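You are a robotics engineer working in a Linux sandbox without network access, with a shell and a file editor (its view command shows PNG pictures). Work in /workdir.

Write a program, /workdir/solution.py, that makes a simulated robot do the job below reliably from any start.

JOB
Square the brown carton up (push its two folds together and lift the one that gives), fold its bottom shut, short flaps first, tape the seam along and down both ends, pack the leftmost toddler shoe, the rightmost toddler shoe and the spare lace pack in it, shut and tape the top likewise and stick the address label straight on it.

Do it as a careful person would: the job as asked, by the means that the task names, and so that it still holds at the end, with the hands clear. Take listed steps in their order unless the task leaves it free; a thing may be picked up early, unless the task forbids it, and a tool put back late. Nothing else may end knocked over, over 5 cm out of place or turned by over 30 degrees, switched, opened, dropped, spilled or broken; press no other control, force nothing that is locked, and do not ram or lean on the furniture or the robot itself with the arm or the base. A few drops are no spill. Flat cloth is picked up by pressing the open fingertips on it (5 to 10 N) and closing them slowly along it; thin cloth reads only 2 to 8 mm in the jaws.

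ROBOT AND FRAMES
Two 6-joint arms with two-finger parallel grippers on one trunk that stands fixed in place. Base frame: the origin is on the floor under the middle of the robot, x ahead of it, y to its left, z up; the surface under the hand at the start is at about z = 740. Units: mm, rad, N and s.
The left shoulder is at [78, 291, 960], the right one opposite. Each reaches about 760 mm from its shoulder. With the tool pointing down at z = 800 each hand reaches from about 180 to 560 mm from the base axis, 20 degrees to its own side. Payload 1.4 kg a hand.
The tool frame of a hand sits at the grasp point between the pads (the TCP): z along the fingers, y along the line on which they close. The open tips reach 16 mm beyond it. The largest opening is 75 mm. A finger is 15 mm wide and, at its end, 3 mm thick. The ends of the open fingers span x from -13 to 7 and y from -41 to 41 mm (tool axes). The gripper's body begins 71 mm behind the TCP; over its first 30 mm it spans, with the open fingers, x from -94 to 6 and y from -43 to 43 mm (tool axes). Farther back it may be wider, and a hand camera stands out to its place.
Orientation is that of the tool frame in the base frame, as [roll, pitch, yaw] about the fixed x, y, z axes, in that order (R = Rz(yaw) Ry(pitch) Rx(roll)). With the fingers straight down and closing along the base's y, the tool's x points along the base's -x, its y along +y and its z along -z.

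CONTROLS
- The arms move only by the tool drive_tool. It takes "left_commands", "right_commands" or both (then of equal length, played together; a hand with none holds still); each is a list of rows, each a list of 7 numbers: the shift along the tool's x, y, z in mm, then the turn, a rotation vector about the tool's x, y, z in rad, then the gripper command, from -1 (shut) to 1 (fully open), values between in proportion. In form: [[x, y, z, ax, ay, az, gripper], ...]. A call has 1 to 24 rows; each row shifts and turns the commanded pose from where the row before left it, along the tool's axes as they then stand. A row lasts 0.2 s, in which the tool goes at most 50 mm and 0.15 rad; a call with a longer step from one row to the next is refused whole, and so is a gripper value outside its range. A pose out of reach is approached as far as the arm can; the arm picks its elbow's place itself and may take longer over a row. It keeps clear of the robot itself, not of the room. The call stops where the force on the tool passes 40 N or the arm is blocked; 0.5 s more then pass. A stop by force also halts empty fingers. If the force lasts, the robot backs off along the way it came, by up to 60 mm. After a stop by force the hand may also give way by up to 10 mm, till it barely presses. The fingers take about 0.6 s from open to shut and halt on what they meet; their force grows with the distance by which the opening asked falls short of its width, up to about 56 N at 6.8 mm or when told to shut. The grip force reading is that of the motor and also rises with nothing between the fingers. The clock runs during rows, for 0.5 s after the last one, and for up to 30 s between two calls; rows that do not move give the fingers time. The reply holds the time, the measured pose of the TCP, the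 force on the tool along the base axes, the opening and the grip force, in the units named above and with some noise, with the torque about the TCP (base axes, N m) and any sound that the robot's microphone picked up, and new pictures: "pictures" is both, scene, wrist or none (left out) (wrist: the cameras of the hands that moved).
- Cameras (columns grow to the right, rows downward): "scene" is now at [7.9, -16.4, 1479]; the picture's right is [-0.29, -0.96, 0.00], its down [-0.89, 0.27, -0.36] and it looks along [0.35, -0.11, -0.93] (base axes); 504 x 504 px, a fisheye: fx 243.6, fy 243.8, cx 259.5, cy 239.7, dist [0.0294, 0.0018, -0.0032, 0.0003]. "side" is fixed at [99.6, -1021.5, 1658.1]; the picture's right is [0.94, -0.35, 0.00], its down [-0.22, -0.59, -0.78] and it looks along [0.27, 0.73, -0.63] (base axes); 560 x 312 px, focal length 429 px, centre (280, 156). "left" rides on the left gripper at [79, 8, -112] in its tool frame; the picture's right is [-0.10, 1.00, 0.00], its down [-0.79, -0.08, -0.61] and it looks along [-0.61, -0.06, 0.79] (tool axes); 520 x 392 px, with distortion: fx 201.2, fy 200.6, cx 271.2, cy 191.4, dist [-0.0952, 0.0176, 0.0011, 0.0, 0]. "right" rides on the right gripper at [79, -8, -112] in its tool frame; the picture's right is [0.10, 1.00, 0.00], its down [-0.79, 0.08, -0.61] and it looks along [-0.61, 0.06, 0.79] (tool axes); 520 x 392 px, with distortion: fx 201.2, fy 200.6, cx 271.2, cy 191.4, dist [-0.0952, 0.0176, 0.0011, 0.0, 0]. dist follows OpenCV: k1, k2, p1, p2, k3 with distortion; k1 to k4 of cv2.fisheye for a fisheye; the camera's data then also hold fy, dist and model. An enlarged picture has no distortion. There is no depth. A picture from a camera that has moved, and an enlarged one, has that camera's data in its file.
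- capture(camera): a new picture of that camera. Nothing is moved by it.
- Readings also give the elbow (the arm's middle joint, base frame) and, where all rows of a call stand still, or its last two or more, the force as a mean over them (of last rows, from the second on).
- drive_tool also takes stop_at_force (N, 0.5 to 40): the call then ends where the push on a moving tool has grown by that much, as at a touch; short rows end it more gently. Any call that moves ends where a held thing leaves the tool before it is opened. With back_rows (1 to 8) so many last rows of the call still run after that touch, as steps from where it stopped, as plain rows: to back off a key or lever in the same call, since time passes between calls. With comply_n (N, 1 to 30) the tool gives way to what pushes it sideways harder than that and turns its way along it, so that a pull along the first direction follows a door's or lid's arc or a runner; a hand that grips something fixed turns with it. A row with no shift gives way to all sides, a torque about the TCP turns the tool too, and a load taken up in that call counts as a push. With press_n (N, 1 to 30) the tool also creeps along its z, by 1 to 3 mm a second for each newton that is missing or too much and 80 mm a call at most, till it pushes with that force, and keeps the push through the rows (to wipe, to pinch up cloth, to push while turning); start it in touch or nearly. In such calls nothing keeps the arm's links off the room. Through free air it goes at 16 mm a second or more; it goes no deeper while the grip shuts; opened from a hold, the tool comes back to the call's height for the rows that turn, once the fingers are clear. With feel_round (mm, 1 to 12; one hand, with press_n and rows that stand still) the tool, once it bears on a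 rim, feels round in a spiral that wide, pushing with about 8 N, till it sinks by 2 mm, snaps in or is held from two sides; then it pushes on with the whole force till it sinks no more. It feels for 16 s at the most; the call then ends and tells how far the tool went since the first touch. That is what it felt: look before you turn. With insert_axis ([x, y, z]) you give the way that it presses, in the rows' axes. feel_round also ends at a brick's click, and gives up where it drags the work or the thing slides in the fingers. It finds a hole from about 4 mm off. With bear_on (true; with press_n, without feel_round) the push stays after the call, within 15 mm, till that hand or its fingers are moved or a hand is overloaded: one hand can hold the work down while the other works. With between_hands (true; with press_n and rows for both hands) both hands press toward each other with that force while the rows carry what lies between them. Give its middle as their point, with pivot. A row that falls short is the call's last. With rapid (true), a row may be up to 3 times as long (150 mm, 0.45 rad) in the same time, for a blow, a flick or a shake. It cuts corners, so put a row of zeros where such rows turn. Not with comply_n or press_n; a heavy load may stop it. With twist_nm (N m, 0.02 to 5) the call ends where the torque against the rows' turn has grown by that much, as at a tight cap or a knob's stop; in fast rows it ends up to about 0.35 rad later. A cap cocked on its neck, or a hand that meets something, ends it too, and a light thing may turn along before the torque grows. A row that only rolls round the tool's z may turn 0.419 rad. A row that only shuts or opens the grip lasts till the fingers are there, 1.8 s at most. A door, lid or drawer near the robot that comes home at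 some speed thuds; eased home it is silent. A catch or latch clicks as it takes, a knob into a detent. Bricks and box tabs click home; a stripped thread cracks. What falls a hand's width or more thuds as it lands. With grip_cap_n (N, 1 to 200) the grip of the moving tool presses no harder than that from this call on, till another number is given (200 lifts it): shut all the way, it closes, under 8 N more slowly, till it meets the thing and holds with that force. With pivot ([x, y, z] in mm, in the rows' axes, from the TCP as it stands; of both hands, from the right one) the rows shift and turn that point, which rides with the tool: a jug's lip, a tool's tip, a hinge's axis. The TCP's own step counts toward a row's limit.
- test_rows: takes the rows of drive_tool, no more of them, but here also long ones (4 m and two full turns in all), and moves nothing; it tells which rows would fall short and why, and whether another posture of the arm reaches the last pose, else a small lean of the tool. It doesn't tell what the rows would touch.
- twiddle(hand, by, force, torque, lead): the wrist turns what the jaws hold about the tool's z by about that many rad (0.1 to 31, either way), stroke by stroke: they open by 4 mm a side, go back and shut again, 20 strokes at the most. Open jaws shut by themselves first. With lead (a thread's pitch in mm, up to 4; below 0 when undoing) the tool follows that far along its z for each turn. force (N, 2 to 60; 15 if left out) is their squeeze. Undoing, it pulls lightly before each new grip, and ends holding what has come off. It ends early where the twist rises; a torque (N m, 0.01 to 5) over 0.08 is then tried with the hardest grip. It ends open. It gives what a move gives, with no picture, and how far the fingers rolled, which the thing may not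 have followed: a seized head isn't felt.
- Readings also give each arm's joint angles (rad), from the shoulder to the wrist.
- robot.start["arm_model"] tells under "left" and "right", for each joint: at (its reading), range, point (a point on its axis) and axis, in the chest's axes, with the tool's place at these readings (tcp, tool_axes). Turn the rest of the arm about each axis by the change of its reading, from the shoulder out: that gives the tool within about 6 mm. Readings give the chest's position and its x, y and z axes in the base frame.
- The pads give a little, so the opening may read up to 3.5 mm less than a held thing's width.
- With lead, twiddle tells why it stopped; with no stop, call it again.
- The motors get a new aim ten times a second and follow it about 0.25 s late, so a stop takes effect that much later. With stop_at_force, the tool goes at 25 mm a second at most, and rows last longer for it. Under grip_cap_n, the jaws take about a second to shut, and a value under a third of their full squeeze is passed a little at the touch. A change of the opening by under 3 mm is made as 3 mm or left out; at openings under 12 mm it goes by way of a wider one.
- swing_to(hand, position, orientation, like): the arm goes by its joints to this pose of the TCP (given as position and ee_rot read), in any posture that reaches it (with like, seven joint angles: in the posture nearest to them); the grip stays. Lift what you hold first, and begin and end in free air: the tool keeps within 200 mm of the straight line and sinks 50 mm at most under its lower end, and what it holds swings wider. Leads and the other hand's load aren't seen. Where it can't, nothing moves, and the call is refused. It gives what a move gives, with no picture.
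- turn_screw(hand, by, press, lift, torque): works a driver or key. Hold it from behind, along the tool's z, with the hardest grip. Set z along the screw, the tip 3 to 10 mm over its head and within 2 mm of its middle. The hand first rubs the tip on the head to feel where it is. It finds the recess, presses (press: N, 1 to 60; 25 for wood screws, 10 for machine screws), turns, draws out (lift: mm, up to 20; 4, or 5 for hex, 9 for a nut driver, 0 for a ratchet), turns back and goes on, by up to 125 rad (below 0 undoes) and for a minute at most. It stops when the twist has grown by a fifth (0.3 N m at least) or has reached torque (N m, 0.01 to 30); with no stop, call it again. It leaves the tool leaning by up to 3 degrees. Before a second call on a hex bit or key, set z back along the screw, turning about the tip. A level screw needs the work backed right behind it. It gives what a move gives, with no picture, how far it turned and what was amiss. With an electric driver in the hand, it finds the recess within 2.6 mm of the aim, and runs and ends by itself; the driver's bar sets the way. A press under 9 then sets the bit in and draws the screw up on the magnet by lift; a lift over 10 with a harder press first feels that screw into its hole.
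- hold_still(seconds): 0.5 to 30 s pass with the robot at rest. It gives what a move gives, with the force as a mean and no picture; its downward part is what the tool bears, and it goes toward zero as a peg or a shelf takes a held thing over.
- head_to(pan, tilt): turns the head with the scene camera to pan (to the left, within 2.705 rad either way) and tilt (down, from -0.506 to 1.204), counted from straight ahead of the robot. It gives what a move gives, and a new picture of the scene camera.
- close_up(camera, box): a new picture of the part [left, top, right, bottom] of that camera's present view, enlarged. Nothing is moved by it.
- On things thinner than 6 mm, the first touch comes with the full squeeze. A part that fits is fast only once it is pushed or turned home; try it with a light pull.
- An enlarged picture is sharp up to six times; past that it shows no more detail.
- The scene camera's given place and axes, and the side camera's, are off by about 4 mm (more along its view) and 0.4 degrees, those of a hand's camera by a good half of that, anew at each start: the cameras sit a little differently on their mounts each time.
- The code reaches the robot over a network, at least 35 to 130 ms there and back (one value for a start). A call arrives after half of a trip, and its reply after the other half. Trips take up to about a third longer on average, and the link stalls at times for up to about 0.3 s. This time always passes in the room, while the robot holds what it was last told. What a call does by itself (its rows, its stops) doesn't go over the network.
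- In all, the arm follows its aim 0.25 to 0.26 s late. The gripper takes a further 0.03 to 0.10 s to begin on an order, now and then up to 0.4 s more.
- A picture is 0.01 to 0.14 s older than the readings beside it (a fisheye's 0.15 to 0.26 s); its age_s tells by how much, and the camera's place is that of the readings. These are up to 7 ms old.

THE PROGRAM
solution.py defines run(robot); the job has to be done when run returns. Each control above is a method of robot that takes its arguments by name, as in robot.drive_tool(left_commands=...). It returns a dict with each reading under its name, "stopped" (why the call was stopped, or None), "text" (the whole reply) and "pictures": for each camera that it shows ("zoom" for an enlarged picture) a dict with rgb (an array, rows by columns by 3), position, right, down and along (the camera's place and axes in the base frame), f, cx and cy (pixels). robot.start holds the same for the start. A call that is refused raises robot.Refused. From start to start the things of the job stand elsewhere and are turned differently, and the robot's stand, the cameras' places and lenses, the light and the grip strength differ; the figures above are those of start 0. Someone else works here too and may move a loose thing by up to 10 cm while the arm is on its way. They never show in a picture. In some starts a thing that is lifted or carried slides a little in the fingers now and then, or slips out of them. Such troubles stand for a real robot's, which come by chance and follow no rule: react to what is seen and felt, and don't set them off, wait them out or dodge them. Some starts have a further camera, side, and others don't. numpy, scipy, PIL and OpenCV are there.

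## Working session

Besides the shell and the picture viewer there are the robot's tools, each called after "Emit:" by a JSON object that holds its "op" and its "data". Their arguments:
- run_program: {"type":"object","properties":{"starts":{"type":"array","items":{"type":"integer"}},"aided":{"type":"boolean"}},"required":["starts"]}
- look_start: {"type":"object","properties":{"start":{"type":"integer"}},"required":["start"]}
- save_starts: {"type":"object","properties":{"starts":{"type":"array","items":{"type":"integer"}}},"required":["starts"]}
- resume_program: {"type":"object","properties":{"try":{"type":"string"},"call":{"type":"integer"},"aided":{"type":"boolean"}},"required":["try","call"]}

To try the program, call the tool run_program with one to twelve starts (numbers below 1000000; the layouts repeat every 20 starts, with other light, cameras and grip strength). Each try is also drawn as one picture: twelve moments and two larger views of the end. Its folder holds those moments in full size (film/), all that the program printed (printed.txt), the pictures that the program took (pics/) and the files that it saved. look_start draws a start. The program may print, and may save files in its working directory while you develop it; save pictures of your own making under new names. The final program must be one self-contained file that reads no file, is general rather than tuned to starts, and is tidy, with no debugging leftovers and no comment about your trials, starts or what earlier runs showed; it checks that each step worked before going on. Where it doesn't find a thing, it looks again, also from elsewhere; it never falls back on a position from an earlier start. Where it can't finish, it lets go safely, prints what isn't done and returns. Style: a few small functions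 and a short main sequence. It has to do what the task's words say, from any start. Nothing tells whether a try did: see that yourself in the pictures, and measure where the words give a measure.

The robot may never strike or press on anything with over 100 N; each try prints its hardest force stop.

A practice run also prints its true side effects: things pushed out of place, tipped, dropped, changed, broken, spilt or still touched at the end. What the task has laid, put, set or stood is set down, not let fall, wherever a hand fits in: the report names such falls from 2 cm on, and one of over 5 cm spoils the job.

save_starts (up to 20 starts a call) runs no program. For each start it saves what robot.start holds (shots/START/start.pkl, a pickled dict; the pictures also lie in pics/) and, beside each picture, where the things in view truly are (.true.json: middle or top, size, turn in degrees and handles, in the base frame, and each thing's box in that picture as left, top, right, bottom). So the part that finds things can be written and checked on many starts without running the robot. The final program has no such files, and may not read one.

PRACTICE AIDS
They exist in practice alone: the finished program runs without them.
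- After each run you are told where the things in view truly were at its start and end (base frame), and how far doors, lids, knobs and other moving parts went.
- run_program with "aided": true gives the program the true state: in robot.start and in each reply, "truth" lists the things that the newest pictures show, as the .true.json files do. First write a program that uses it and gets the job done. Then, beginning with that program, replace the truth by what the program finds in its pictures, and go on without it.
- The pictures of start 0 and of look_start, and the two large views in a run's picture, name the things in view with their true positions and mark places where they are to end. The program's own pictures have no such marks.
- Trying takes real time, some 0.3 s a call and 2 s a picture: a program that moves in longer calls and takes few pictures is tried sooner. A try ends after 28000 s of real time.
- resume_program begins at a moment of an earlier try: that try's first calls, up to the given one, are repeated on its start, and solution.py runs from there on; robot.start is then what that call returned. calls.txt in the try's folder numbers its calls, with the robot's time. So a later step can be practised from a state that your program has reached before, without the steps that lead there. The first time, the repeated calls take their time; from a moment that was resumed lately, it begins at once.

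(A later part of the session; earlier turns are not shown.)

View /workdir/v/a.png

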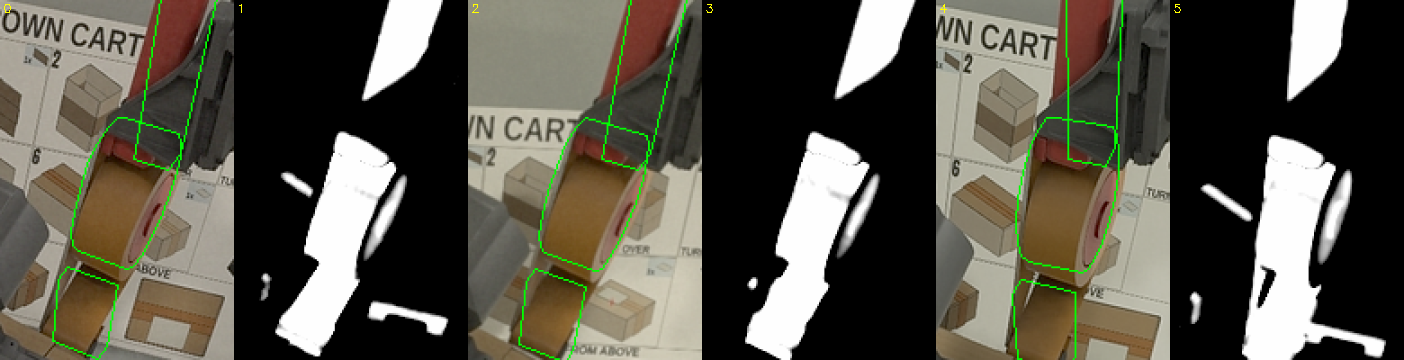

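```bash
cd /workdir; wc -l sol/*.py; cat sol/a_base.py
```

```text
  360 sol/a_base.py
  355 sol/b_see.py
  183 sol/c_flat.py
  310 sol/d_box.py
  182 sol/e_tape.py
   48 sol/f_pack.py
   85 sol/g_label.py
   27 sol/h_run.py
 1550 total
"""Set up, tape, pack, shut and label a carton with two arms. Units: mm, N, degrees (joints in rad)."""
import re
from collections import namedtuple

import cv2
import numpy as np
from scipy.optimize import least_squares, minimize
from scipy.spatial.transform import Rotation

TABLE = 740.0
X, Y, Z = np.eye(3)
NIL = np.zeros(3)
TIP = np.array([-3.0, 0.0, 13.0])    # middle of the shut fingertips, tool axes

# The tool's point `at` is to be at `point` and push with `push` there; jaw is the opening (None: as it is).
Goal = namedtuple("Goal", "point turn jaw push at", defaults=(None, NIL, TIP))


class Trouble(Exception):
    """A step did not work."""


# ---------------------------------------------------------------- geometry

def vec(*values):
    return np.array(values, float)


def unit(v):
    return v / np.linalg.norm(v)


def sin(deg):
    return np.sin(np.radians(deg))


def cos(deg):
    return np.cos(np.radians(deg))


def heading(deg):
    return vec(cos(deg), sin(deg), 0)


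def bearing(v):
    return np.degrees(np.arctan2(v[1], v[0]))


def wrap(deg, period=360):
    return (deg + period / 2) % period - period / 2


def spin(axis, deg):
    """Matrix of a turn about a unit axis."""
    k = np.array([[0, -axis[2], axis[1]], [axis[2], 0, -axis[0]], [-axis[1], axis[0], 0]])
    return np.eye(3) + sin(deg) * k + (1 - cos(deg)) * k @ k


def turn_between(one, other):
    return Rotation.from_matrix(one.T @ other).as_rotvec()


def tool(fingers, camera):
    """Tool axes from the way that the fingers point and the side that the camera is on."""
    z = unit(fingers)
    x = unit(camera - z * (camera @ z))
    return np.c_[x, np.cross(z, x), z]


def slant(toward, deg):
    """Straight down, swung by deg toward a level direction."""
    return toward * sin(deg) - Z * cos(deg)


class Frame:
    """An upright frame: its origin and the heading of its x axis."""

    def __init__(self, x, y, z, deg):
        self.origin, self.deg, self.turn = vec(x, y, z), deg, spin(Z, deg)

    def at(self, points):
        return self.origin + np.asarray(points) @ self.turn.T

    def local(self, points):
        return (points - self.origin) @ self.turn

    def moved(self, *by):
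        return Frame(*self.at(by), self.deg)

    def toward(self, other, part):
        return Frame(*self.origin + (other.origin - self.origin) * part, self.deg + (other.deg - self.deg) * part)

    def apart(self, other):
        """About how far the corners of a carton go from one frame to the other."""
        return np.hypot(*(other.origin - self.origin)[:2]) + 2.5 * abs(other.deg - self.deg)

    def goal(self, point, turn, jaw=None, push=NIL, at=TIP):
        return Goal(self.at(point), self.turn @ turn, jaw, self.turn @ push, at)


def grid(*axes):
    return np.stack(np.meshgrid(*axes, indexing="ij"), -1).reshape(-1, len(axes)).astype(float)


def patch(x0, x1, y0, y1, z=0):
    """Points all over a level rectangle."""
    return grid(np.linspace(x0, x1, 2 + int(x1 - x0) // 25), np.linspace(y0, y1, 2 + int(y1 - y0) // 25), [z])


# ---------------------------------------------------------------- arms

SIDE = {"left": 1, "right": -1}
SHOULDER = {"left": vec(60, 300, 960), "right": vec(60, -300, 960)}
UPPER_ARM, FOREARM, FOREARM_BEND, WRIST = 264.0, np.hypot(245, 60), np.arctan2(60, 245), 74.0
WRIST_TO_TCP = vec(44, 0, 166.3)
HAND_CORNERS = np.r_[[vec(79, 0, -114)], grid([-90, 2], [-39, 39], [-86])]     # the camera and the gripper's body
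PLATE_CORNER = vec(165, 430, 860)
HANGING = np.diag([-1.0, 1.0, -1.0])
LOW = vec(-2.58, -1.53, 0.40, -1.53, 0.04, -2.05)
HIGH = vec(3.01, 2.05, 3.05, 1.53, 3.10, 2.05)
STIFFNESS = vec(80, 80, 80, 10, 10, 10)               # N m / rad
FRICTION = vec(5, 10, 9, 7, 7, 6) / 1000              # how far a moving joint trails its command
FLAWLESS = np.zeros(11)       # an arm's flaws: what its joint readings are off by, and the shift and tilt of its foot


def foot(hand, flaws):
    """Where an arm's first joint is, and how it is tilted."""
    return SHOULDER[hand] + flaws[6:9], spin(X, flaws[9]) @ spin(Y, flaws[10])


def forward(hand, q, flaws=FLAWLESS):
    """TCP, tool axes, and a point and the direction of each joint's axis."""
    k, d, (base, tilt) = SIDE[hand], np.degrees(q) + flaws[:6], foot(hand, flaws)
    swivel = tilt @ spin(Z, -k * d[0])
    shoulder = base + swivel @ (20 * X)
    elbow = shoulder + swivel @ spin(Y, d[1]) @ (UPPER_ARM * Z)
    knuckle = elbow + swivel @ spin(Y, d[1] + d[2] - 90) @ vec(245, 0, 60)
    pitched = swivel @ spin(Y, d[1] + d[2] + d[3] - 180)
    wrist = knuckle - pitched @ (WRIST * Z)
    yawed = pitched @ spin(X, k * (d[4] - 90))
    turn = yawed @ spin(Z, k * d[5]) @ HANGING
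    points = np.array([base, shoulder, elbow, knuckle, wrist, wrist])
    axes = np.array([-k * tilt[:, 2], swivel[:, 1], swivel[:, 1], swivel[:, 1], k * pitched[:, 0], k * yawed[:, 2]])
    return wrist + turn @ WRIST_TO_TCP, turn, points, axes


def inverse(hand, tcp, turn, flaws=FLAWLESS):
    """Joint angles for a pose, whatever their ranges; too far out, the elbow comes out straight."""
    base, tilt = foot(hand, flaws)
    k, wrist = SIDE[hand], (tcp - turn @ WRIST_TO_TCP - base) @ tilt
    swivel = bearing(wrist)
    m = spin(Z, -swivel) @ tilt.T @ turn @ HANGING
    pitch = np.arctan2(m[0, 2], m[2, 2])
    out, up = np.hypot(*wrist[:2]) - 20 + WRIST * np.sin(pitch), wrist[2] + WRIST * np.cos(pitch)
    span = np.clip(np.hypot(out, up), 20, UPPER_ARM + FOREARM - 1e-3)
    lift = np.arctan2(out, up) - np.arccos((UPPER_ARM**2 + span**2 - FOREARM**2) / (2 * UPPER_ARM * span))
    elbow = np.pi + FOREARM_BEND - np.arccos((UPPER_ARM**2 + FOREARM**2 - span**2) / (2 * UPPER_ARM * FOREARM))
    return vec(-k * np.radians(swivel), lift, elbow, wrap(pitch - lift - elbow + np.pi, 2 * np.pi),
               np.pi / 2 - k * np.arcsin(np.clip(m[1, 2], -1, 1)), k * np.arctan2(m[1, 0], m[1, 1])) - np.radians(flaws[:6])


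def overlaps(tcp, turn, points):
    """By how much an arm comes too near to the head's mast, and to the plate that it stands on."""
    links = np.r_[np.linspace(points[2], points[3], 5), points[4:5]]
    balls = np.r_[points[3:5], tcp + HAND_CORNERS @ turn.T]
    beyond = np.c_[balls[:, 0], abs(balls[:, 1]), balls[:, 2]] - PLATE_CORNER
    gaps = np.linalg.norm(beyond.clip(0), axis=1) + beyond.max(1).clip(None, 0) - [55, 52, 33, 17, 17, 17, 17]
    return vec(101 - np.hypot(links[:, 0] + 35, links[:, 1]).min(), -gaps.min()).clip(0)


def posture(hand, goal, flaws=FLAWLESS):
    """Joint angles for a goal; near a limit the tool leans about its point as little as needed."""
    q, low, high = inverse(hand, goal.point - goal.turn @ goal.at, goal.turn, flaws), LOW + 0.06, HIGH - 0.06
    if (q > low).all() and (q < high).all() and not overlaps(*forward(hand, q, flaws)[:3]).any():
        return q

    def miss(q):
        tcp, turn, points, _ = forward(hand, q, flaws)
        return np.r_[tcp + turn @ goal.at - goal.point, 15 * turn_between(goal.turn, turn), overlaps(tcp, turn, points) / 3]
    fit = least_squares(miss, np.clip(q, low + 0.05, high - 0.05), bounds=(low, high), xtol=1e-5)
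    if np.linalg.norm(fit.fun[:3]) > 8:
        raise Trouble(f"the {hand} hand can't reach {goal.point.round()}")
    return fit.x


def lean(hand, goal):
    """By how many degrees the tool has to lean to get to a goal."""
    try:
        return np.degrees(np.linalg.norm(turn_between(goal.turn, forward(hand, posture(hand, goal))[1])))
    except Trouble:
        return 180


def jacobian(hand, q, at):
    """Metres that the tool's point `at` moves for each rad of each joint."""
    tcp, turn, points, axes = forward(hand, q)
    return np.cross(axes, tcp + turn @ at - points).T / 1000


class Arm:
    """What one soft arm has been told, and what it takes to make it land or push where it should."""

    def __init__(self, hand, reading):
        self.hand, self.flaws = hand, FLAWLESS
        self.read(reading)
        self.jaw = np.clip(self.opening, 0, 75)
        self.load = (NIL, 0.0)        # where a held thing's weight acts (tool axes), and how much
        self.restart()

    def read(self, reply):
        turn = Rotation.from_euler("xyz", reply[self.hand + "_ee_rot"]).as_matrix()
        self.angles = inverse(self.hand, vec(*reply[self.hand + "_position"]), turn)
        self.tcp, self.turn = forward(self.hand, self.angles, self.flaws)[:2]
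        self.opening, self.joints = reply[self.hand + "_grip_width"], reply[self.hand + "_joint angles"]

    def restart(self):
        self.goal = Goal(self.place(), self.turn)
        self.wish = self.told = self.angles
        self.rub, self.trim = np.zeros(6), NIL

    def place(self, at=TIP):
        return self.tcp + self.turn @ at

    def miss(self):
        return self.goal.point - self.place(self.goal.at)

    def aim(self, goal):
        """Joint command for a goal: its posture, plus what the push, the load and the friction take."""
        q = posture(self.hand, goal, self.flaws)
        torque = jacobian(self.hand, q, goal.at).T @ (goal.push + self.trim)
        torque += jacobian(self.hand, q, self.load[0]).T @ (Z * self.load[1])
        wish = q + torque / STIFFNESS
        self.rub = np.clip(self.rub + (wish - self.wish) / 0.006, -1, 1)
        self.goal, self.wish, self.jaw = goal, wish, self.jaw if goal.jaw is None else goal.jaw
        return np.clip(wish + self.rub * FRICTION, LOW + 0.01, HIGH - 0.01)

    def line_to(self, goal, count):
        """Goals on the straight way to a goal, turned as the joints would have it."""
        start, end = posture(self.hand, self.goal, self.flaws), posture(self.hand, goal, self.flaws)
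        tcp, turn = forward(self.hand, start, self.flaws)[:2]
        return [goal._replace(point=point, turn=forward(self.hand, q, self.flaws)[1]) for point, q in
                zip(np.linspace(tcp + turn @ goal.at, goal.point, count + 1), np.linspace(start, end, count + 1))][1:-1] + [goal]

    def rows_to(self, q, count):
        poses = [forward(self.hand, self.told + (q - self.told) * i / count)[:2] for i in range(count + 1)]
        return [[*(r0.T @ (p1 - p0)), *turn_between(r0, r1), self.jaw / 37.5 - 1]
                for (p0, r0), (p1, r1) in zip(poses, poses[1:])]

    def strain(self):
        """The force that the arm spends on top of the goal's push, by how far it is off."""
        j = jacobian(self.hand, self.angles, self.goal.at)
        return self.trim + np.linalg.solve(j / STIFFNESS @ j.T, self.miss() / 1000)

    def learn(self, most):
        trim = 0.25 * self.trim + 0.75 * self.strain()
        self.trim = trim * min(1, most / (np.linalg.norm(trim) + 1e-9))


class Arms:
    def __init__(self, robot):
        self.robot = robot
        self.left, self.right = Arm("left", robot.start), Arm("right", robot.start)
        self.heard, self.astray = "", set()

    def __getitem__(self, hand):
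        return getattr(self, hand)

    def call(self, name, **arguments):
        try:
            reply = getattr(self.robot, name)(**arguments)
        except self.robot.Refused as refusal:
            raise Trouble(f"{name} was refused: {refusal}")
        if "left_position" in reply:
            self.left.read(reply)
            self.right.read(reply)
        return reply

    def drive(self, rows, **options):
        self.heard = ""
        for first in range(0, len(next(iter(rows.values()))), 24):
            commands = {f"{hand}_commands": np.array(r[first:first + 24]).tolist() for hand, r in rows.items()}
            reply = self.call("drive_tool", pictures="none", **commands, **options)
            self.heard += reply["text"].partition("heard:")[2]
            short = [float(mm) for mm in re.findall(r"short by ([\d.]+) mm", reply["text"])]
            if reply["stopped"] or short:
                self.astray |= rows.keys()
            if reply["stopped"] or sum(short) > 12:
                for hand in rows:
                    self[hand].restart()
                raise Trouble(reply["stopped"] or "an arm fell short")

    def regain(self):
        """Rows count from the last command, so an arm that fell short of one is given it anew."""
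        while self.astray:
            arm = self[self.astray.pop()]
            tcp, turn = forward(arm.hand, arm.told)[:2]
            self.call("swing_to", hand=arm.hand, position=tcp.tolist(), like=list(arm.joints),
                      orientation=Rotation.from_matrix(turn).as_euler("xyz").tolist())

    def move(self, *steps, speed=30, wait=0, trim=0):
        """Go through steps, each {hand: Goal}, at speed mm a row. With trim, what was missed at the end
        is made up for in the following moves, by so many newtons at most."""
        hands = [hand for hand in SIDE if any(hand in step for step in steps)]
        rows = {hand: [] for hand in hands}
        for hand in hands if not trim else ():
            self[hand].trim = NIL
        for step in steps:
            aims = {h: self[h].aim(step[h]) if h in step else self[h].told for h in hands}
            count = 1
            while True:
                part = np.array([self[h].rows_to(aims[h], count) for h in hands])
                over = max(np.linalg.norm(part[..., :3], axis=2).max() / speed,
                           np.linalg.norm(part[..., 3:6], axis=2).max() / min(0.145, 0.03 + speed / 250))
                if over <= 1:
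                    break
                count = max(count + 1, int(count * over))
            for hand, more in zip(hands, part):
                rows[hand] += more.tolist()
                self[hand].told = aims[hand]
        for hand in hands:
            rows[hand] += [[0] * 6 + rows[hand][-1][6:]] * wait
        self.drive(rows)
        for hand in hands if trim else ():
            self[hand].learn(trim)

    def travel(self, step, speed=45):
        """Go a long way in free air."""
        lines = {hand: self[hand].line_to(goal, 7) for hand, goal in step.items()}
        self.move(*[dict(zip(lines, goals)) for goals in zip(*lines.values())], speed=speed)

    def settle(self, step, speed=20, within=2.5):
        """Go to a step in free air and correct the landing."""
        for hand in step:
            self[hand].trim = NIL
        for _ in range(3):
            self.move(step, speed=speed, trim=4)
            if all(np.linalg.norm(self[hand].miss()) < within for hand in step):
                break

    def bear(self, hand, push):
        """Push on what the hand touches with this force, wherever it turns out to be."""
        arm, start, way = self[hand], self[hand].goal.point, unit(push)
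        self.move({hand: arm.goal._replace(push=push)}, speed=6)
        for _ in range(2):
            sunk = (arm.place(arm.goal.at) - start) @ way
            if abs(sunk) > 22:
                raise Trouble(f"the {hand} hand doesn't bear where it should")
            self.move({hand: arm.goal._replace(point=start + way * sunk)}, speed=6, trim=3)
        print("   bear %s %.0f" % (hand, sunk), arm.miss())

    def shift(self, speed=20, **by):
        """Shift hands from their last goals, and stop pushing."""
        self.move({h: self[h].goal._replace(point=self[h].goal.point + d, push=NIL) for h, d in by.items()},
                  speed=speed)

    def grip(self, hand, jaw, most=200):
        """Open or shut the jaws where the hand is, and tell the opening."""
        self[hand].jaw = jaw
        self.drive({hand: [[0] * 6 + [jaw / 37.5 - 1]] * 3}, grip_cap_n=most)
        return self[hand].opening
```

```bash
cd /workdir; cat sol/b_see.py
```

```text
# ---------------------------------------------------------------- shapes
# A shape is a list of convex parts, each given by its points.

ON_SIDE, ON_FLAPS, ON_END, ON_BOTTOM = TABLE + vec(88, 136, 124, 54.5)      # heights of the middle of the carton
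TOP = 54.5


def block(x0, x1, y0, y1, z0, z1):
    return grid([x0, x1], [y0, y1], [z0, z1])


def drum(x, y, radius, *heights):
    return np.array([vec(x, y, z) + radius * heading(deg) for z in heights for deg in range(0, 360, 20)])


def on_flap(side, deg, out, along=0, off=0):
    """A point on an upper flap that is folded in by deg, and the flap's outward normal."""
    short = abs(side[0])
    hinge = side * (120 if short else 85) + Z * (46.6 if short else 51)
    normal = side * cos(deg) + Z * sin(deg)
    return hinge + (Z * cos(deg) - side * sin(deg)) * out + vec(-side[1], side[0], 0) * along + normal * off, normal


def carton_shape(height, shear, flaps):
    """The walls, and the left, right, back and front flaps. The x axis runs along the seam, toward the right hand."""
    parts = []
    for side, deg in zip((-X, X, Y, -Y), flaps):
        along = vec(122 * side[1], 87 * side[0], 0)
        hinge, tip = on_flap(side, 0, 0, 0, 3.5)[0], on_flap(side, deg, 86, 0, 3)[0]
        foot = hinge * [1, 1, 0] - Z * (TOP if height in (ON_END, ON_BOTTOM) else hinge[2] + 86)
        parts += [[hinge - along, hinge + along, end - along, end + along] for end in (foot, tip)]
    parts = np.array(parts) @ np.array([X, heading(90 - shear), Z])
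    return parts @ spin(X, -90 * (height == ON_SIDE)) @ spin(Y, 90 * (height == ON_END))


# ---------------------------------------------------------------- pictures

MOUNTING = vec(4, 4, 8, 0.007, 0.007, 0.007)       # about how far off a camera sits, in mm and rad


def above(values, limit, blur):
    """1 well above a limit, -1 well below it."""
    return np.clip((values - limit) / blur, -1, 1)


class Picture:
    """Colours are logarithms, counted from the table's, so that shadows and colour casts drop out."""

    def __init__(self, data):
        self.told = vec(*data["position"]), Rotation.from_matrix(np.c_[data["right"], data["down"], data["along"]])
        self.focus, self.centre = vec(data["f"], data.get("fy", data["f"])), vec(data["cx"], data["cy"]) - 0.5
        self.fisheye, self.dist = data.get("model") == "fisheye", data.get("dist", np.zeros(4))
        self.logs = 100 * np.log(cv2.GaussianBlur(data["rgb"].astype("float32"), (0, 0), 1) + 1.5)
        self.hidden = np.zeros(self.logs.shape[:2], bool)
        self.remount(np.zeros(6))

    def remount(self, error):
        eye, turn = self.told
        self.eye, self.axes = eye + turn.apply(error[:3]), (turn * Rotation.from_rotvec(error[3:])).as_matrix()

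    def ride(self, hand, q, flaws, error):
        """Move a hand's camera from where the joint readings q put it to where it is on an arm with flaws."""
        (read, axes), (tcp, turn) = forward(hand, q)[:2], forward(hand, q, flaws)[:2]
        self.remount(error)
        self.eye, self.axes = tcp + turn @ axes.T @ (self.eye - read), turn @ axes.T @ self.axes

    def hits(self, sights, heights):
        """Where rays, given in the camera's axes, come down to these heights."""
        rays = sights @ self.axes.T
        return self.eye + rays * (heights - self.eye[2]) / rays[:, 2:]

    def table_colour(self, area):
        logs = self.sample(self.logs, area).reshape(-1, 3)
        logs = logs[logs[:, 1] > np.percentile(logs[logs[:, 1] > 0, 1], 80) - 70]
        warm = logs[:, 0] - logs[:, 2]
        level = np.percentile(warm, 25)
        for _ in range(5):
            level = warm[abs(warm - level) < 4].mean()
        return logs[abs(warm - level) < 4].mean(0)

    def balance(self, table):
        red, green, blue = cv2.split(self.logs - table)
        self.warm, self.red, self.yellow, self.light = red - blue, red - green, green - blue, green

    def pixels(self, points):
        seen = (points - self.eye) @ self.axes
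        off = np.linalg.norm(seen[..., :2], axis=-1, keepdims=True) + 1e-9
        r = np.arctan2(off, seen[..., 2:])
        r = r if self.fisheye else np.tan(r.clip(0, 1.3))
        return seen[..., :2] / off * r * (1 + self.dist[0] * r**2 + self.dist[1] * r**4) * self.focus + self.centre

    def sample(self, layer, points):
        return cv2.remap(layer.astype("float32"), self.pixels(points).astype("float32"), None, cv2.INTER_LINEAR)

    def cover(self, shape):
        mask = np.zeros(self.hidden.shape, "uint8")
        for part in shape:
            cv2.fillConvexPoly(mask, cv2.convexHull((self.pixels(part) * 16).astype("int32")), 1, shift=4)
        return mask

    def judge(self, looks):
        """How much each pixel speaks for a thing; what the robot may hide doesn't speak against it."""
        evidence = looks(self)
        return np.where(self.hidden, evidence.clip(0), evidence).astype("float32")

    def fit(self, looks, shape, start, steps, trust=0):
        """Vary a shape's numbers till it covers what looks like the thing; tell them, and how well it does.
        A step away from the start has to gain more than `trust` pixels."""
        evidence, free = self.judge(looks), np.zeros(len(start))

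        def loss(free):
            return trust * free @ free - np.vdot(evidence, self.cover(shape(*start + free * steps)))
        for size in (1, -0.5, 0.2):
            simplex = np.r_[[free], free + size * np.eye(len(free))]
            free = minimize(loss, free, method="Nelder-Mead", options={"initial_simplex": simplex, "xatol": 0.03, "fatol": 50}).x
        mask = self.cover(shape(*start + free * steps))
        inside, rim = evidence[mask > 0], evidence[cv2.dilate(mask, np.ones((21, 21))) > mask]
        return start + free * steps, inside.clip(0).sum() / (abs(inside).sum() + rim.clip(0).sum() + 0.1 * mask.sum() + 1)


def like_carton(p):
    return np.minimum.reduce([above(p.warm, 32, 8), above(p.red, 13, 4), -above(p.warm, 92, 10).clip(0) + 1])


def like_shoe(p):
    busy = cv2.blur(np.minimum(abs(cv2.Laplacian(p.light, -1, ksize=3)), 20), (15, 15))
    return np.minimum.reduce([above(p.warm, 6, 3), -above(cv2.blur(p.warm, (15, 15)), 36, 6), above(busy, 5, 1)])


def like_pack(p):
    return np.minimum(-above(p.red, -22, 6), above(p.yellow, -15, 5))


def like_label(p):
    return np.minimum(above(p.light - cv2.erode(p.light, np.ones((61, 61))), 110, 20), -above(abs(p.warm - 8), 16, 4))


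def like_paper(p):
    return -above(p.warm, 32, 8)


def like_red(p):
    return above(p.red - p.yellow, 35, 15)


def like_tape(p):
    return np.minimum(above(p.yellow, 47, 8), above(p.red, 30, 6))


# A thing's frame is on the table under its middle, with x along it.
Kind = namedtuple("Kind", "name looks shape period")
FOLD = 205                                   # from the flat carton's middle to either fold
FLAT = Kind("flat carton", like_carton, [block(-FOLD, FOLD, -136, 136, 2, 11)], 180)
SHOE = Kind("shoe", like_shoe, [np.r_[drum(-50, 0, 21, 3, 20), drum(22, 0, 27, 3, 20), drum(52, 0, 19, 8, 25),
                                      drum(-55, 0, 13, 56), drum(-5, 0, 12, 60)]], 180)
PACK = Kind("lace pack", like_pack, [block(-37.5, 37.5, -22.5, 22.5, 0, 28)], 180)
LABEL = Kind("label", like_label, [block(-57, 57, -38, 38, 75, 75)], 180)
STUCK = Kind("stuck label", like_paper, [block(-57, 57, -38, 38, 2 * TOP, 2 * TOP)], 180)
GUN = Kind("tape gun", like_red, [drum(35, 10, 37, 56), block(-153, -25, -28.5, -6.5, 14, 44)], 360)
FEEDER = block(-33, 87, -59, 59, 0, 75)
WHOLE_GUN = [drum(35, 10, 53, -25, 25), GUN.shape[1], block(80, 153, -60, -42, -25, 25)]

CELL = 4
MAP = grid(range(-160, 900, CELL), range(-800, 560, CELL), [TABLE]).reshape(265, 340, 3)


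def cells(points):
    return ((points - MAP[0, 0])[..., 1::-1] / CELL).round().astype("int32")


def search(picture, kind, allowed):
    """The place on the table where a thing stands out best from what is round it."""
    height = np.concatenate(kind.shape)[:, 2].mean()
    plan, found = picture.sample(picture.judge(kind.looks), MAP + Z * height), []
    half = int(abs(np.concatenate(kind.shape)[:, :2]).max() * 1.2) // CELL + 6
    for deg in range(0, kind.period, 10):
        mask = np.zeros((2 * half + 1,) * 2, "float32")
        for part in kind.shape:
            cv2.fillConvexPoly(mask, cv2.convexHull(cells(part @ spin(Z, -deg) + MAP[half, half])), 1)
        rim = cv2.dilate(mask, np.ones((9, 9))) - cv2.dilate(mask, np.ones((3, 3)))
        score = cv2.filter2D(plan, -1, mask / mask.sum() - 0.6 * rim / rim.sum()) - 9 * ~allowed
        found.append((score.max(), *MAP.reshape(-1, 3)[score.argmax(), :2], deg))
    return max(found)


def locate(picture, kind, near, within, count=1):
    """The frames of up to so many things of a kind."""
    allowed, found = np.linalg.norm((MAP - near)[..., :2], axis=2) < within, []
    for _ in range(count):
        score, x, y, deg = search(picture, kind, allowed)
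        usual = -100 if kind is FLAT else bearing(vec(x, y, 0) - SHOULDER["left"])
        (x, y, deg), match = picture.fit(kind.looks, lambda x, y, deg: [Frame(x, y, TABLE, deg).at(p) for p in kind.shape],
                                         vec(x, y, usual + wrap(deg - usual, kind.period)), vec(10, 10, 6))
        thing = Frame(x, y, TABLE, deg)
        shown = min(np.average(picture.judge(kind.looks) > 0, weights=picture.cover([thing.at(p)]) + 1e-9) for p in kind.shape)
        seen(kind.name, picture, thing, score, match * (shown > 0.33))
        if score * match > 0.38 and shown > 0.33:
            found.append(thing)
            allowed &= np.linalg.norm(found[-1].local(MAP)[..., :2] / [110, 45], axis=2) > 1
    return found


def fit_carton(picture, guess, flaps, turns=(0,)):
    """A frame for the carton, with its shear, its flaps' angles and how well it matches."""
    height = guess.origin[2]

    def shape(x, y, deg, shear=0, *angles):
        return Frame(x, y, height, deg).at(carton_shape(height, shear, angles or flaps))
    rough = [picture.fit(like_carton, shape, vec(*guess.origin[:2], guess.deg + turn), vec(30, 30, 12)) for turn in turns]
    start = vec(*max(rough, key=lambda fit: fit[1])[0], 0, *flaps)
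    fit, match = picture.fit(like_carton, shape, start, vec(6, 6, 3, 5, 12, 12, 12, 12), trust=25)
    box = Frame(*fit[:2], height, wrap(fit[2] + 60, 180) - 60)
    box.shear, box.flaps, box.match = fit[3], fit[4:], match
    seen("carton", picture, box, 1, match)
    return box


def mounting_error(picture):
    """How the head's camera truly sits, from the edges of the plate that the arms stand on."""
    front, side, top = PLATE_CORNER
    points = np.r_[grid([-75, front], range(-410, 411, 20), [top]), grid(range(-65, 156, 6), [-side, side], [top])]
    points = points[picture.sample(picture.hidden, points[None])[0] == 0]
    outward, offsets = np.where(abs(points[:, 1:2]) == side, Y, X), np.arange(-22, 22, 0.5)
    profiles = picture.sample(np.exp(picture.logs / 100), points[:, None] + outward[:, None] * offsets[:, None])
    contrast = np.linalg.norm(cv2.GaussianBlur(np.gradient(profiles, axis=1), (21, 1), 4), axis=2)
    sights = (points + outward * offsets[contrast.argmax(1), None] - picture.eye) @ picture.axes

    def misfit(error):
        picture.remount(error * MOUNTING)
        return np.r_[((picture.hits(sights, top) - points) * outward).sum(1), 1.5 * error]
    return least_squares(misfit, np.zeros(6), loss="soft_l1").x * MOUNTING


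def flat_edges(picture, flat, within):
    """Points of the flat carton's rim, their outward ways, and the rays in which a picture shows them."""
    rim = np.r_[grid([-FOLD, FOLD], range(-120, 121, 15), [10]), grid(range(-190, 191, 20), [-136, 136], [11])]
    points, outward = flat.at(rim), np.trunc(rim / [FOLD, 136, 99]) @ flat.turn.T
    points[((picture.eye - points) * outward).sum(1) > 0, 2] = TABLE + 3
    offsets, step = np.arange(-within, within), np.repeat([[1, -1]], 9, axis=1) / 18
    profiles = picture.sample(picture.judge(like_carton) * ~picture.hidden, points[:, None] + outward[:, None] * offsets[:, None])
    contrast = cv2.filter2D(profiles, -1, step)
    sights = (points + outward * (offsets[contrast.argmax(1), None] - 0.5) - picture.eye) @ picture.axes
    return [values[contrast.max(1) > 0.75] for values in (points, outward, sights)]


def arm_flaws(hand, flat, views):
    """An arm's flaws and its camera's mounting error, from (picture, readings) of the flat carton,
    and the part of its rim that fits them."""
    likely, free = vec(1, 1, 0.7, 3, 3, 3, 10, 10, 10, 2.5, 2.5, *MOUNTING * 0.55), np.zeros(17)

    def misfit(free):
        gaps = []
        for (picture, q), (points, outward, sights) in zip(views, edges):
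            picture.ride(hand, q, *np.split(free * likely, [11]))
            gaps += [*((picture.hits(sights, points[:, 2:]) - points) * outward).sum(1)]
        return np.r_[np.arcsinh(np.array(gaps) / 1.5), 2 * free]
    for within in (75, 35, 20):
        edges = [flat_edges(picture, flat, within) for picture, _ in views]
        free = least_squares(misfit, free, ftol=1e-4).x
    return *np.split(free * likely, [11]), np.mean(abs(misfit(free)) < 1.7)


class Eyes:
    def __init__(self, arms):
        self.arms = arms
        self.turn_head(0)
        self.table = self.head.table_colour(MAP[105:205, 90:240])
        self.errors = {"scene": mounting_error(self.head), "left": np.zeros(6), "right": np.zeros(6)}
        self.turn_head(-0.25)
        self.clear = self.box = self.flaps = None
        self.places = {}        # where the things of each kind were last seen

    def turn_head(self, pan):
        self.head = Picture(self.arms.call("head_to", pan=pan, tilt=1.15)["pictures"]["scene"])
        self.head.hidden = self.head.cover(self.robot_shape()[1:]) > 0

    def robot_shape(self):
        parts, girth = [block(-75, 170, -435, 435, 810, 860)], drum(0, 0, 50, -35, 35)
        for arm in (self.arms.left, self.arms.right):
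            joints = forward(arm.hand, arm.angles, arm.flaws)[2]
            chain = [joints[0] - 70 * Z, *joints[1:5], arm.place(-25 * Z), arm.place(HAND_CORNERS[0]), joints[4]]
            parts += [np.r_[one + girth, other + girth] for one, other in zip(chain, chain[1:])]
        return parts

    def look(self, point, half):
        u, v = self.head.pixels(point).clip(half, len(self.head.logs) - half).astype(int).tolist()
        reply = self.arms.call("close_up", camera="scene", box=[u - half, v - half, u + half, v + half])
        picture = Picture(reply["pictures"]["zoom"])
        picture.remount(self.errors["scene"])
        picture.balance(self.table)
        picture.hidden = picture.cover(self.robot_shape()) > 0
        return picture

    def find(self, kind, near, within, count=1):
        """Things of a kind, as the head sees them."""
        return locate(self.look(near, int(min(45 + within / 5, 125))), kind, near, within, count)

    def peek(self, hand, near, wide=150):
        picture = Picture(self.arms.call("capture", camera=hand)["pictures"][hand])
        picture.ride(hand, self.arms[hand].angles, self.arms[hand].flaws, self.errors[hand])
        picture.balance(picture.table_colour(near + patch(-150, wide, -wide, wide)[None]))
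        picture.hidden = picture.light < -90
        return picture

    def survey(self):
        """Map how far each place of the table is from the leaflet and the things."""
        picture = self.look(vec(580, -330, TABLE), 120)
        paper = (abs(picture.warm - 13) < 9) & (picture.light > 0) & ~picture.hidden
        taken = (cv2.blur(picture.sample(paper, MAP), (9, 9)) > 0.42).astype("uint8")
        for kind, shape in ((SHOE, SHOE.shape), (PACK, PACK.shape), (LABEL, [FEEDER]), (GUN, WHOLE_GUN)):
            for part in (thing.at(part) for thing in self.places[kind.name] for part in shape):
                cv2.fillConvexPoly(taken, cv2.convexHull(cells(part)), 1)
        self.clear = CELL * (cv2.distanceTransform(1 - taken, cv2.DIST_L2, 5) - cv2.distanceTransform(taken, cv2.DIST_L2, 5))

    def room(self, points):
        columns, rows = cells(points).T
        return self.clear[rows, columns].min()

    def carton(self, flaps=None):
        """The squared carton's frame."""
        self.flaps = flaps or self.flaps
        for half, turns in ((95, [0]), (130, [-35, 0, 35])):
            box = fit_carton(self.look(self.box.origin + 30 * Z, half), self.box, self.flaps, turns)
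            if box.match > 0.66:
                self.box = box
                return box
        raise Trouble("the carton isn't as it should be")

    def roller(self):
        """Where the roller of the gun in the right hand is."""
        arm = self.arms.right

        def place(points, error):
            return arm.tcp + error[:3] + Rotation.from_rotvec(error[3:]).apply(in_hand(points)) @ arm.turn.T
        picture = self.look(arm.place(in_hand(NIL)), 80)
        picture.hidden &= picture.warm < 12
        error, match = picture.fit(lambda p: np.maximum(like_red(p), like_tape(p)), lambda *e: [place(p, e) for p in WHOLE_GUN],
                                   np.zeros(6), vec(5, 5, 5, 0.08, 0.08, 0.08), trust=100)
        seen("roller", picture, place(ROLLER, error), 1, match)
        if match < 0.45:
            raise Trouble("the tape gun isn't in the hand as it should be")
        return place(ROLLER, error)

    def tape_on(self, points):
        """The part of these points of the carton that has tape on it."""
        picture = self.look(self.box.at(points).mean(0), 65)
        tape = picture.sample(like_tape(picture), self.box.at(points)[None]) > 0
        print("   tape", "".join(".#"[int(t)] for t in tape[0, ::2]) if 0 < tape.mean() < 1 else tape.mean())
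        return tape.mean()


def seen(*what):
    pass
```

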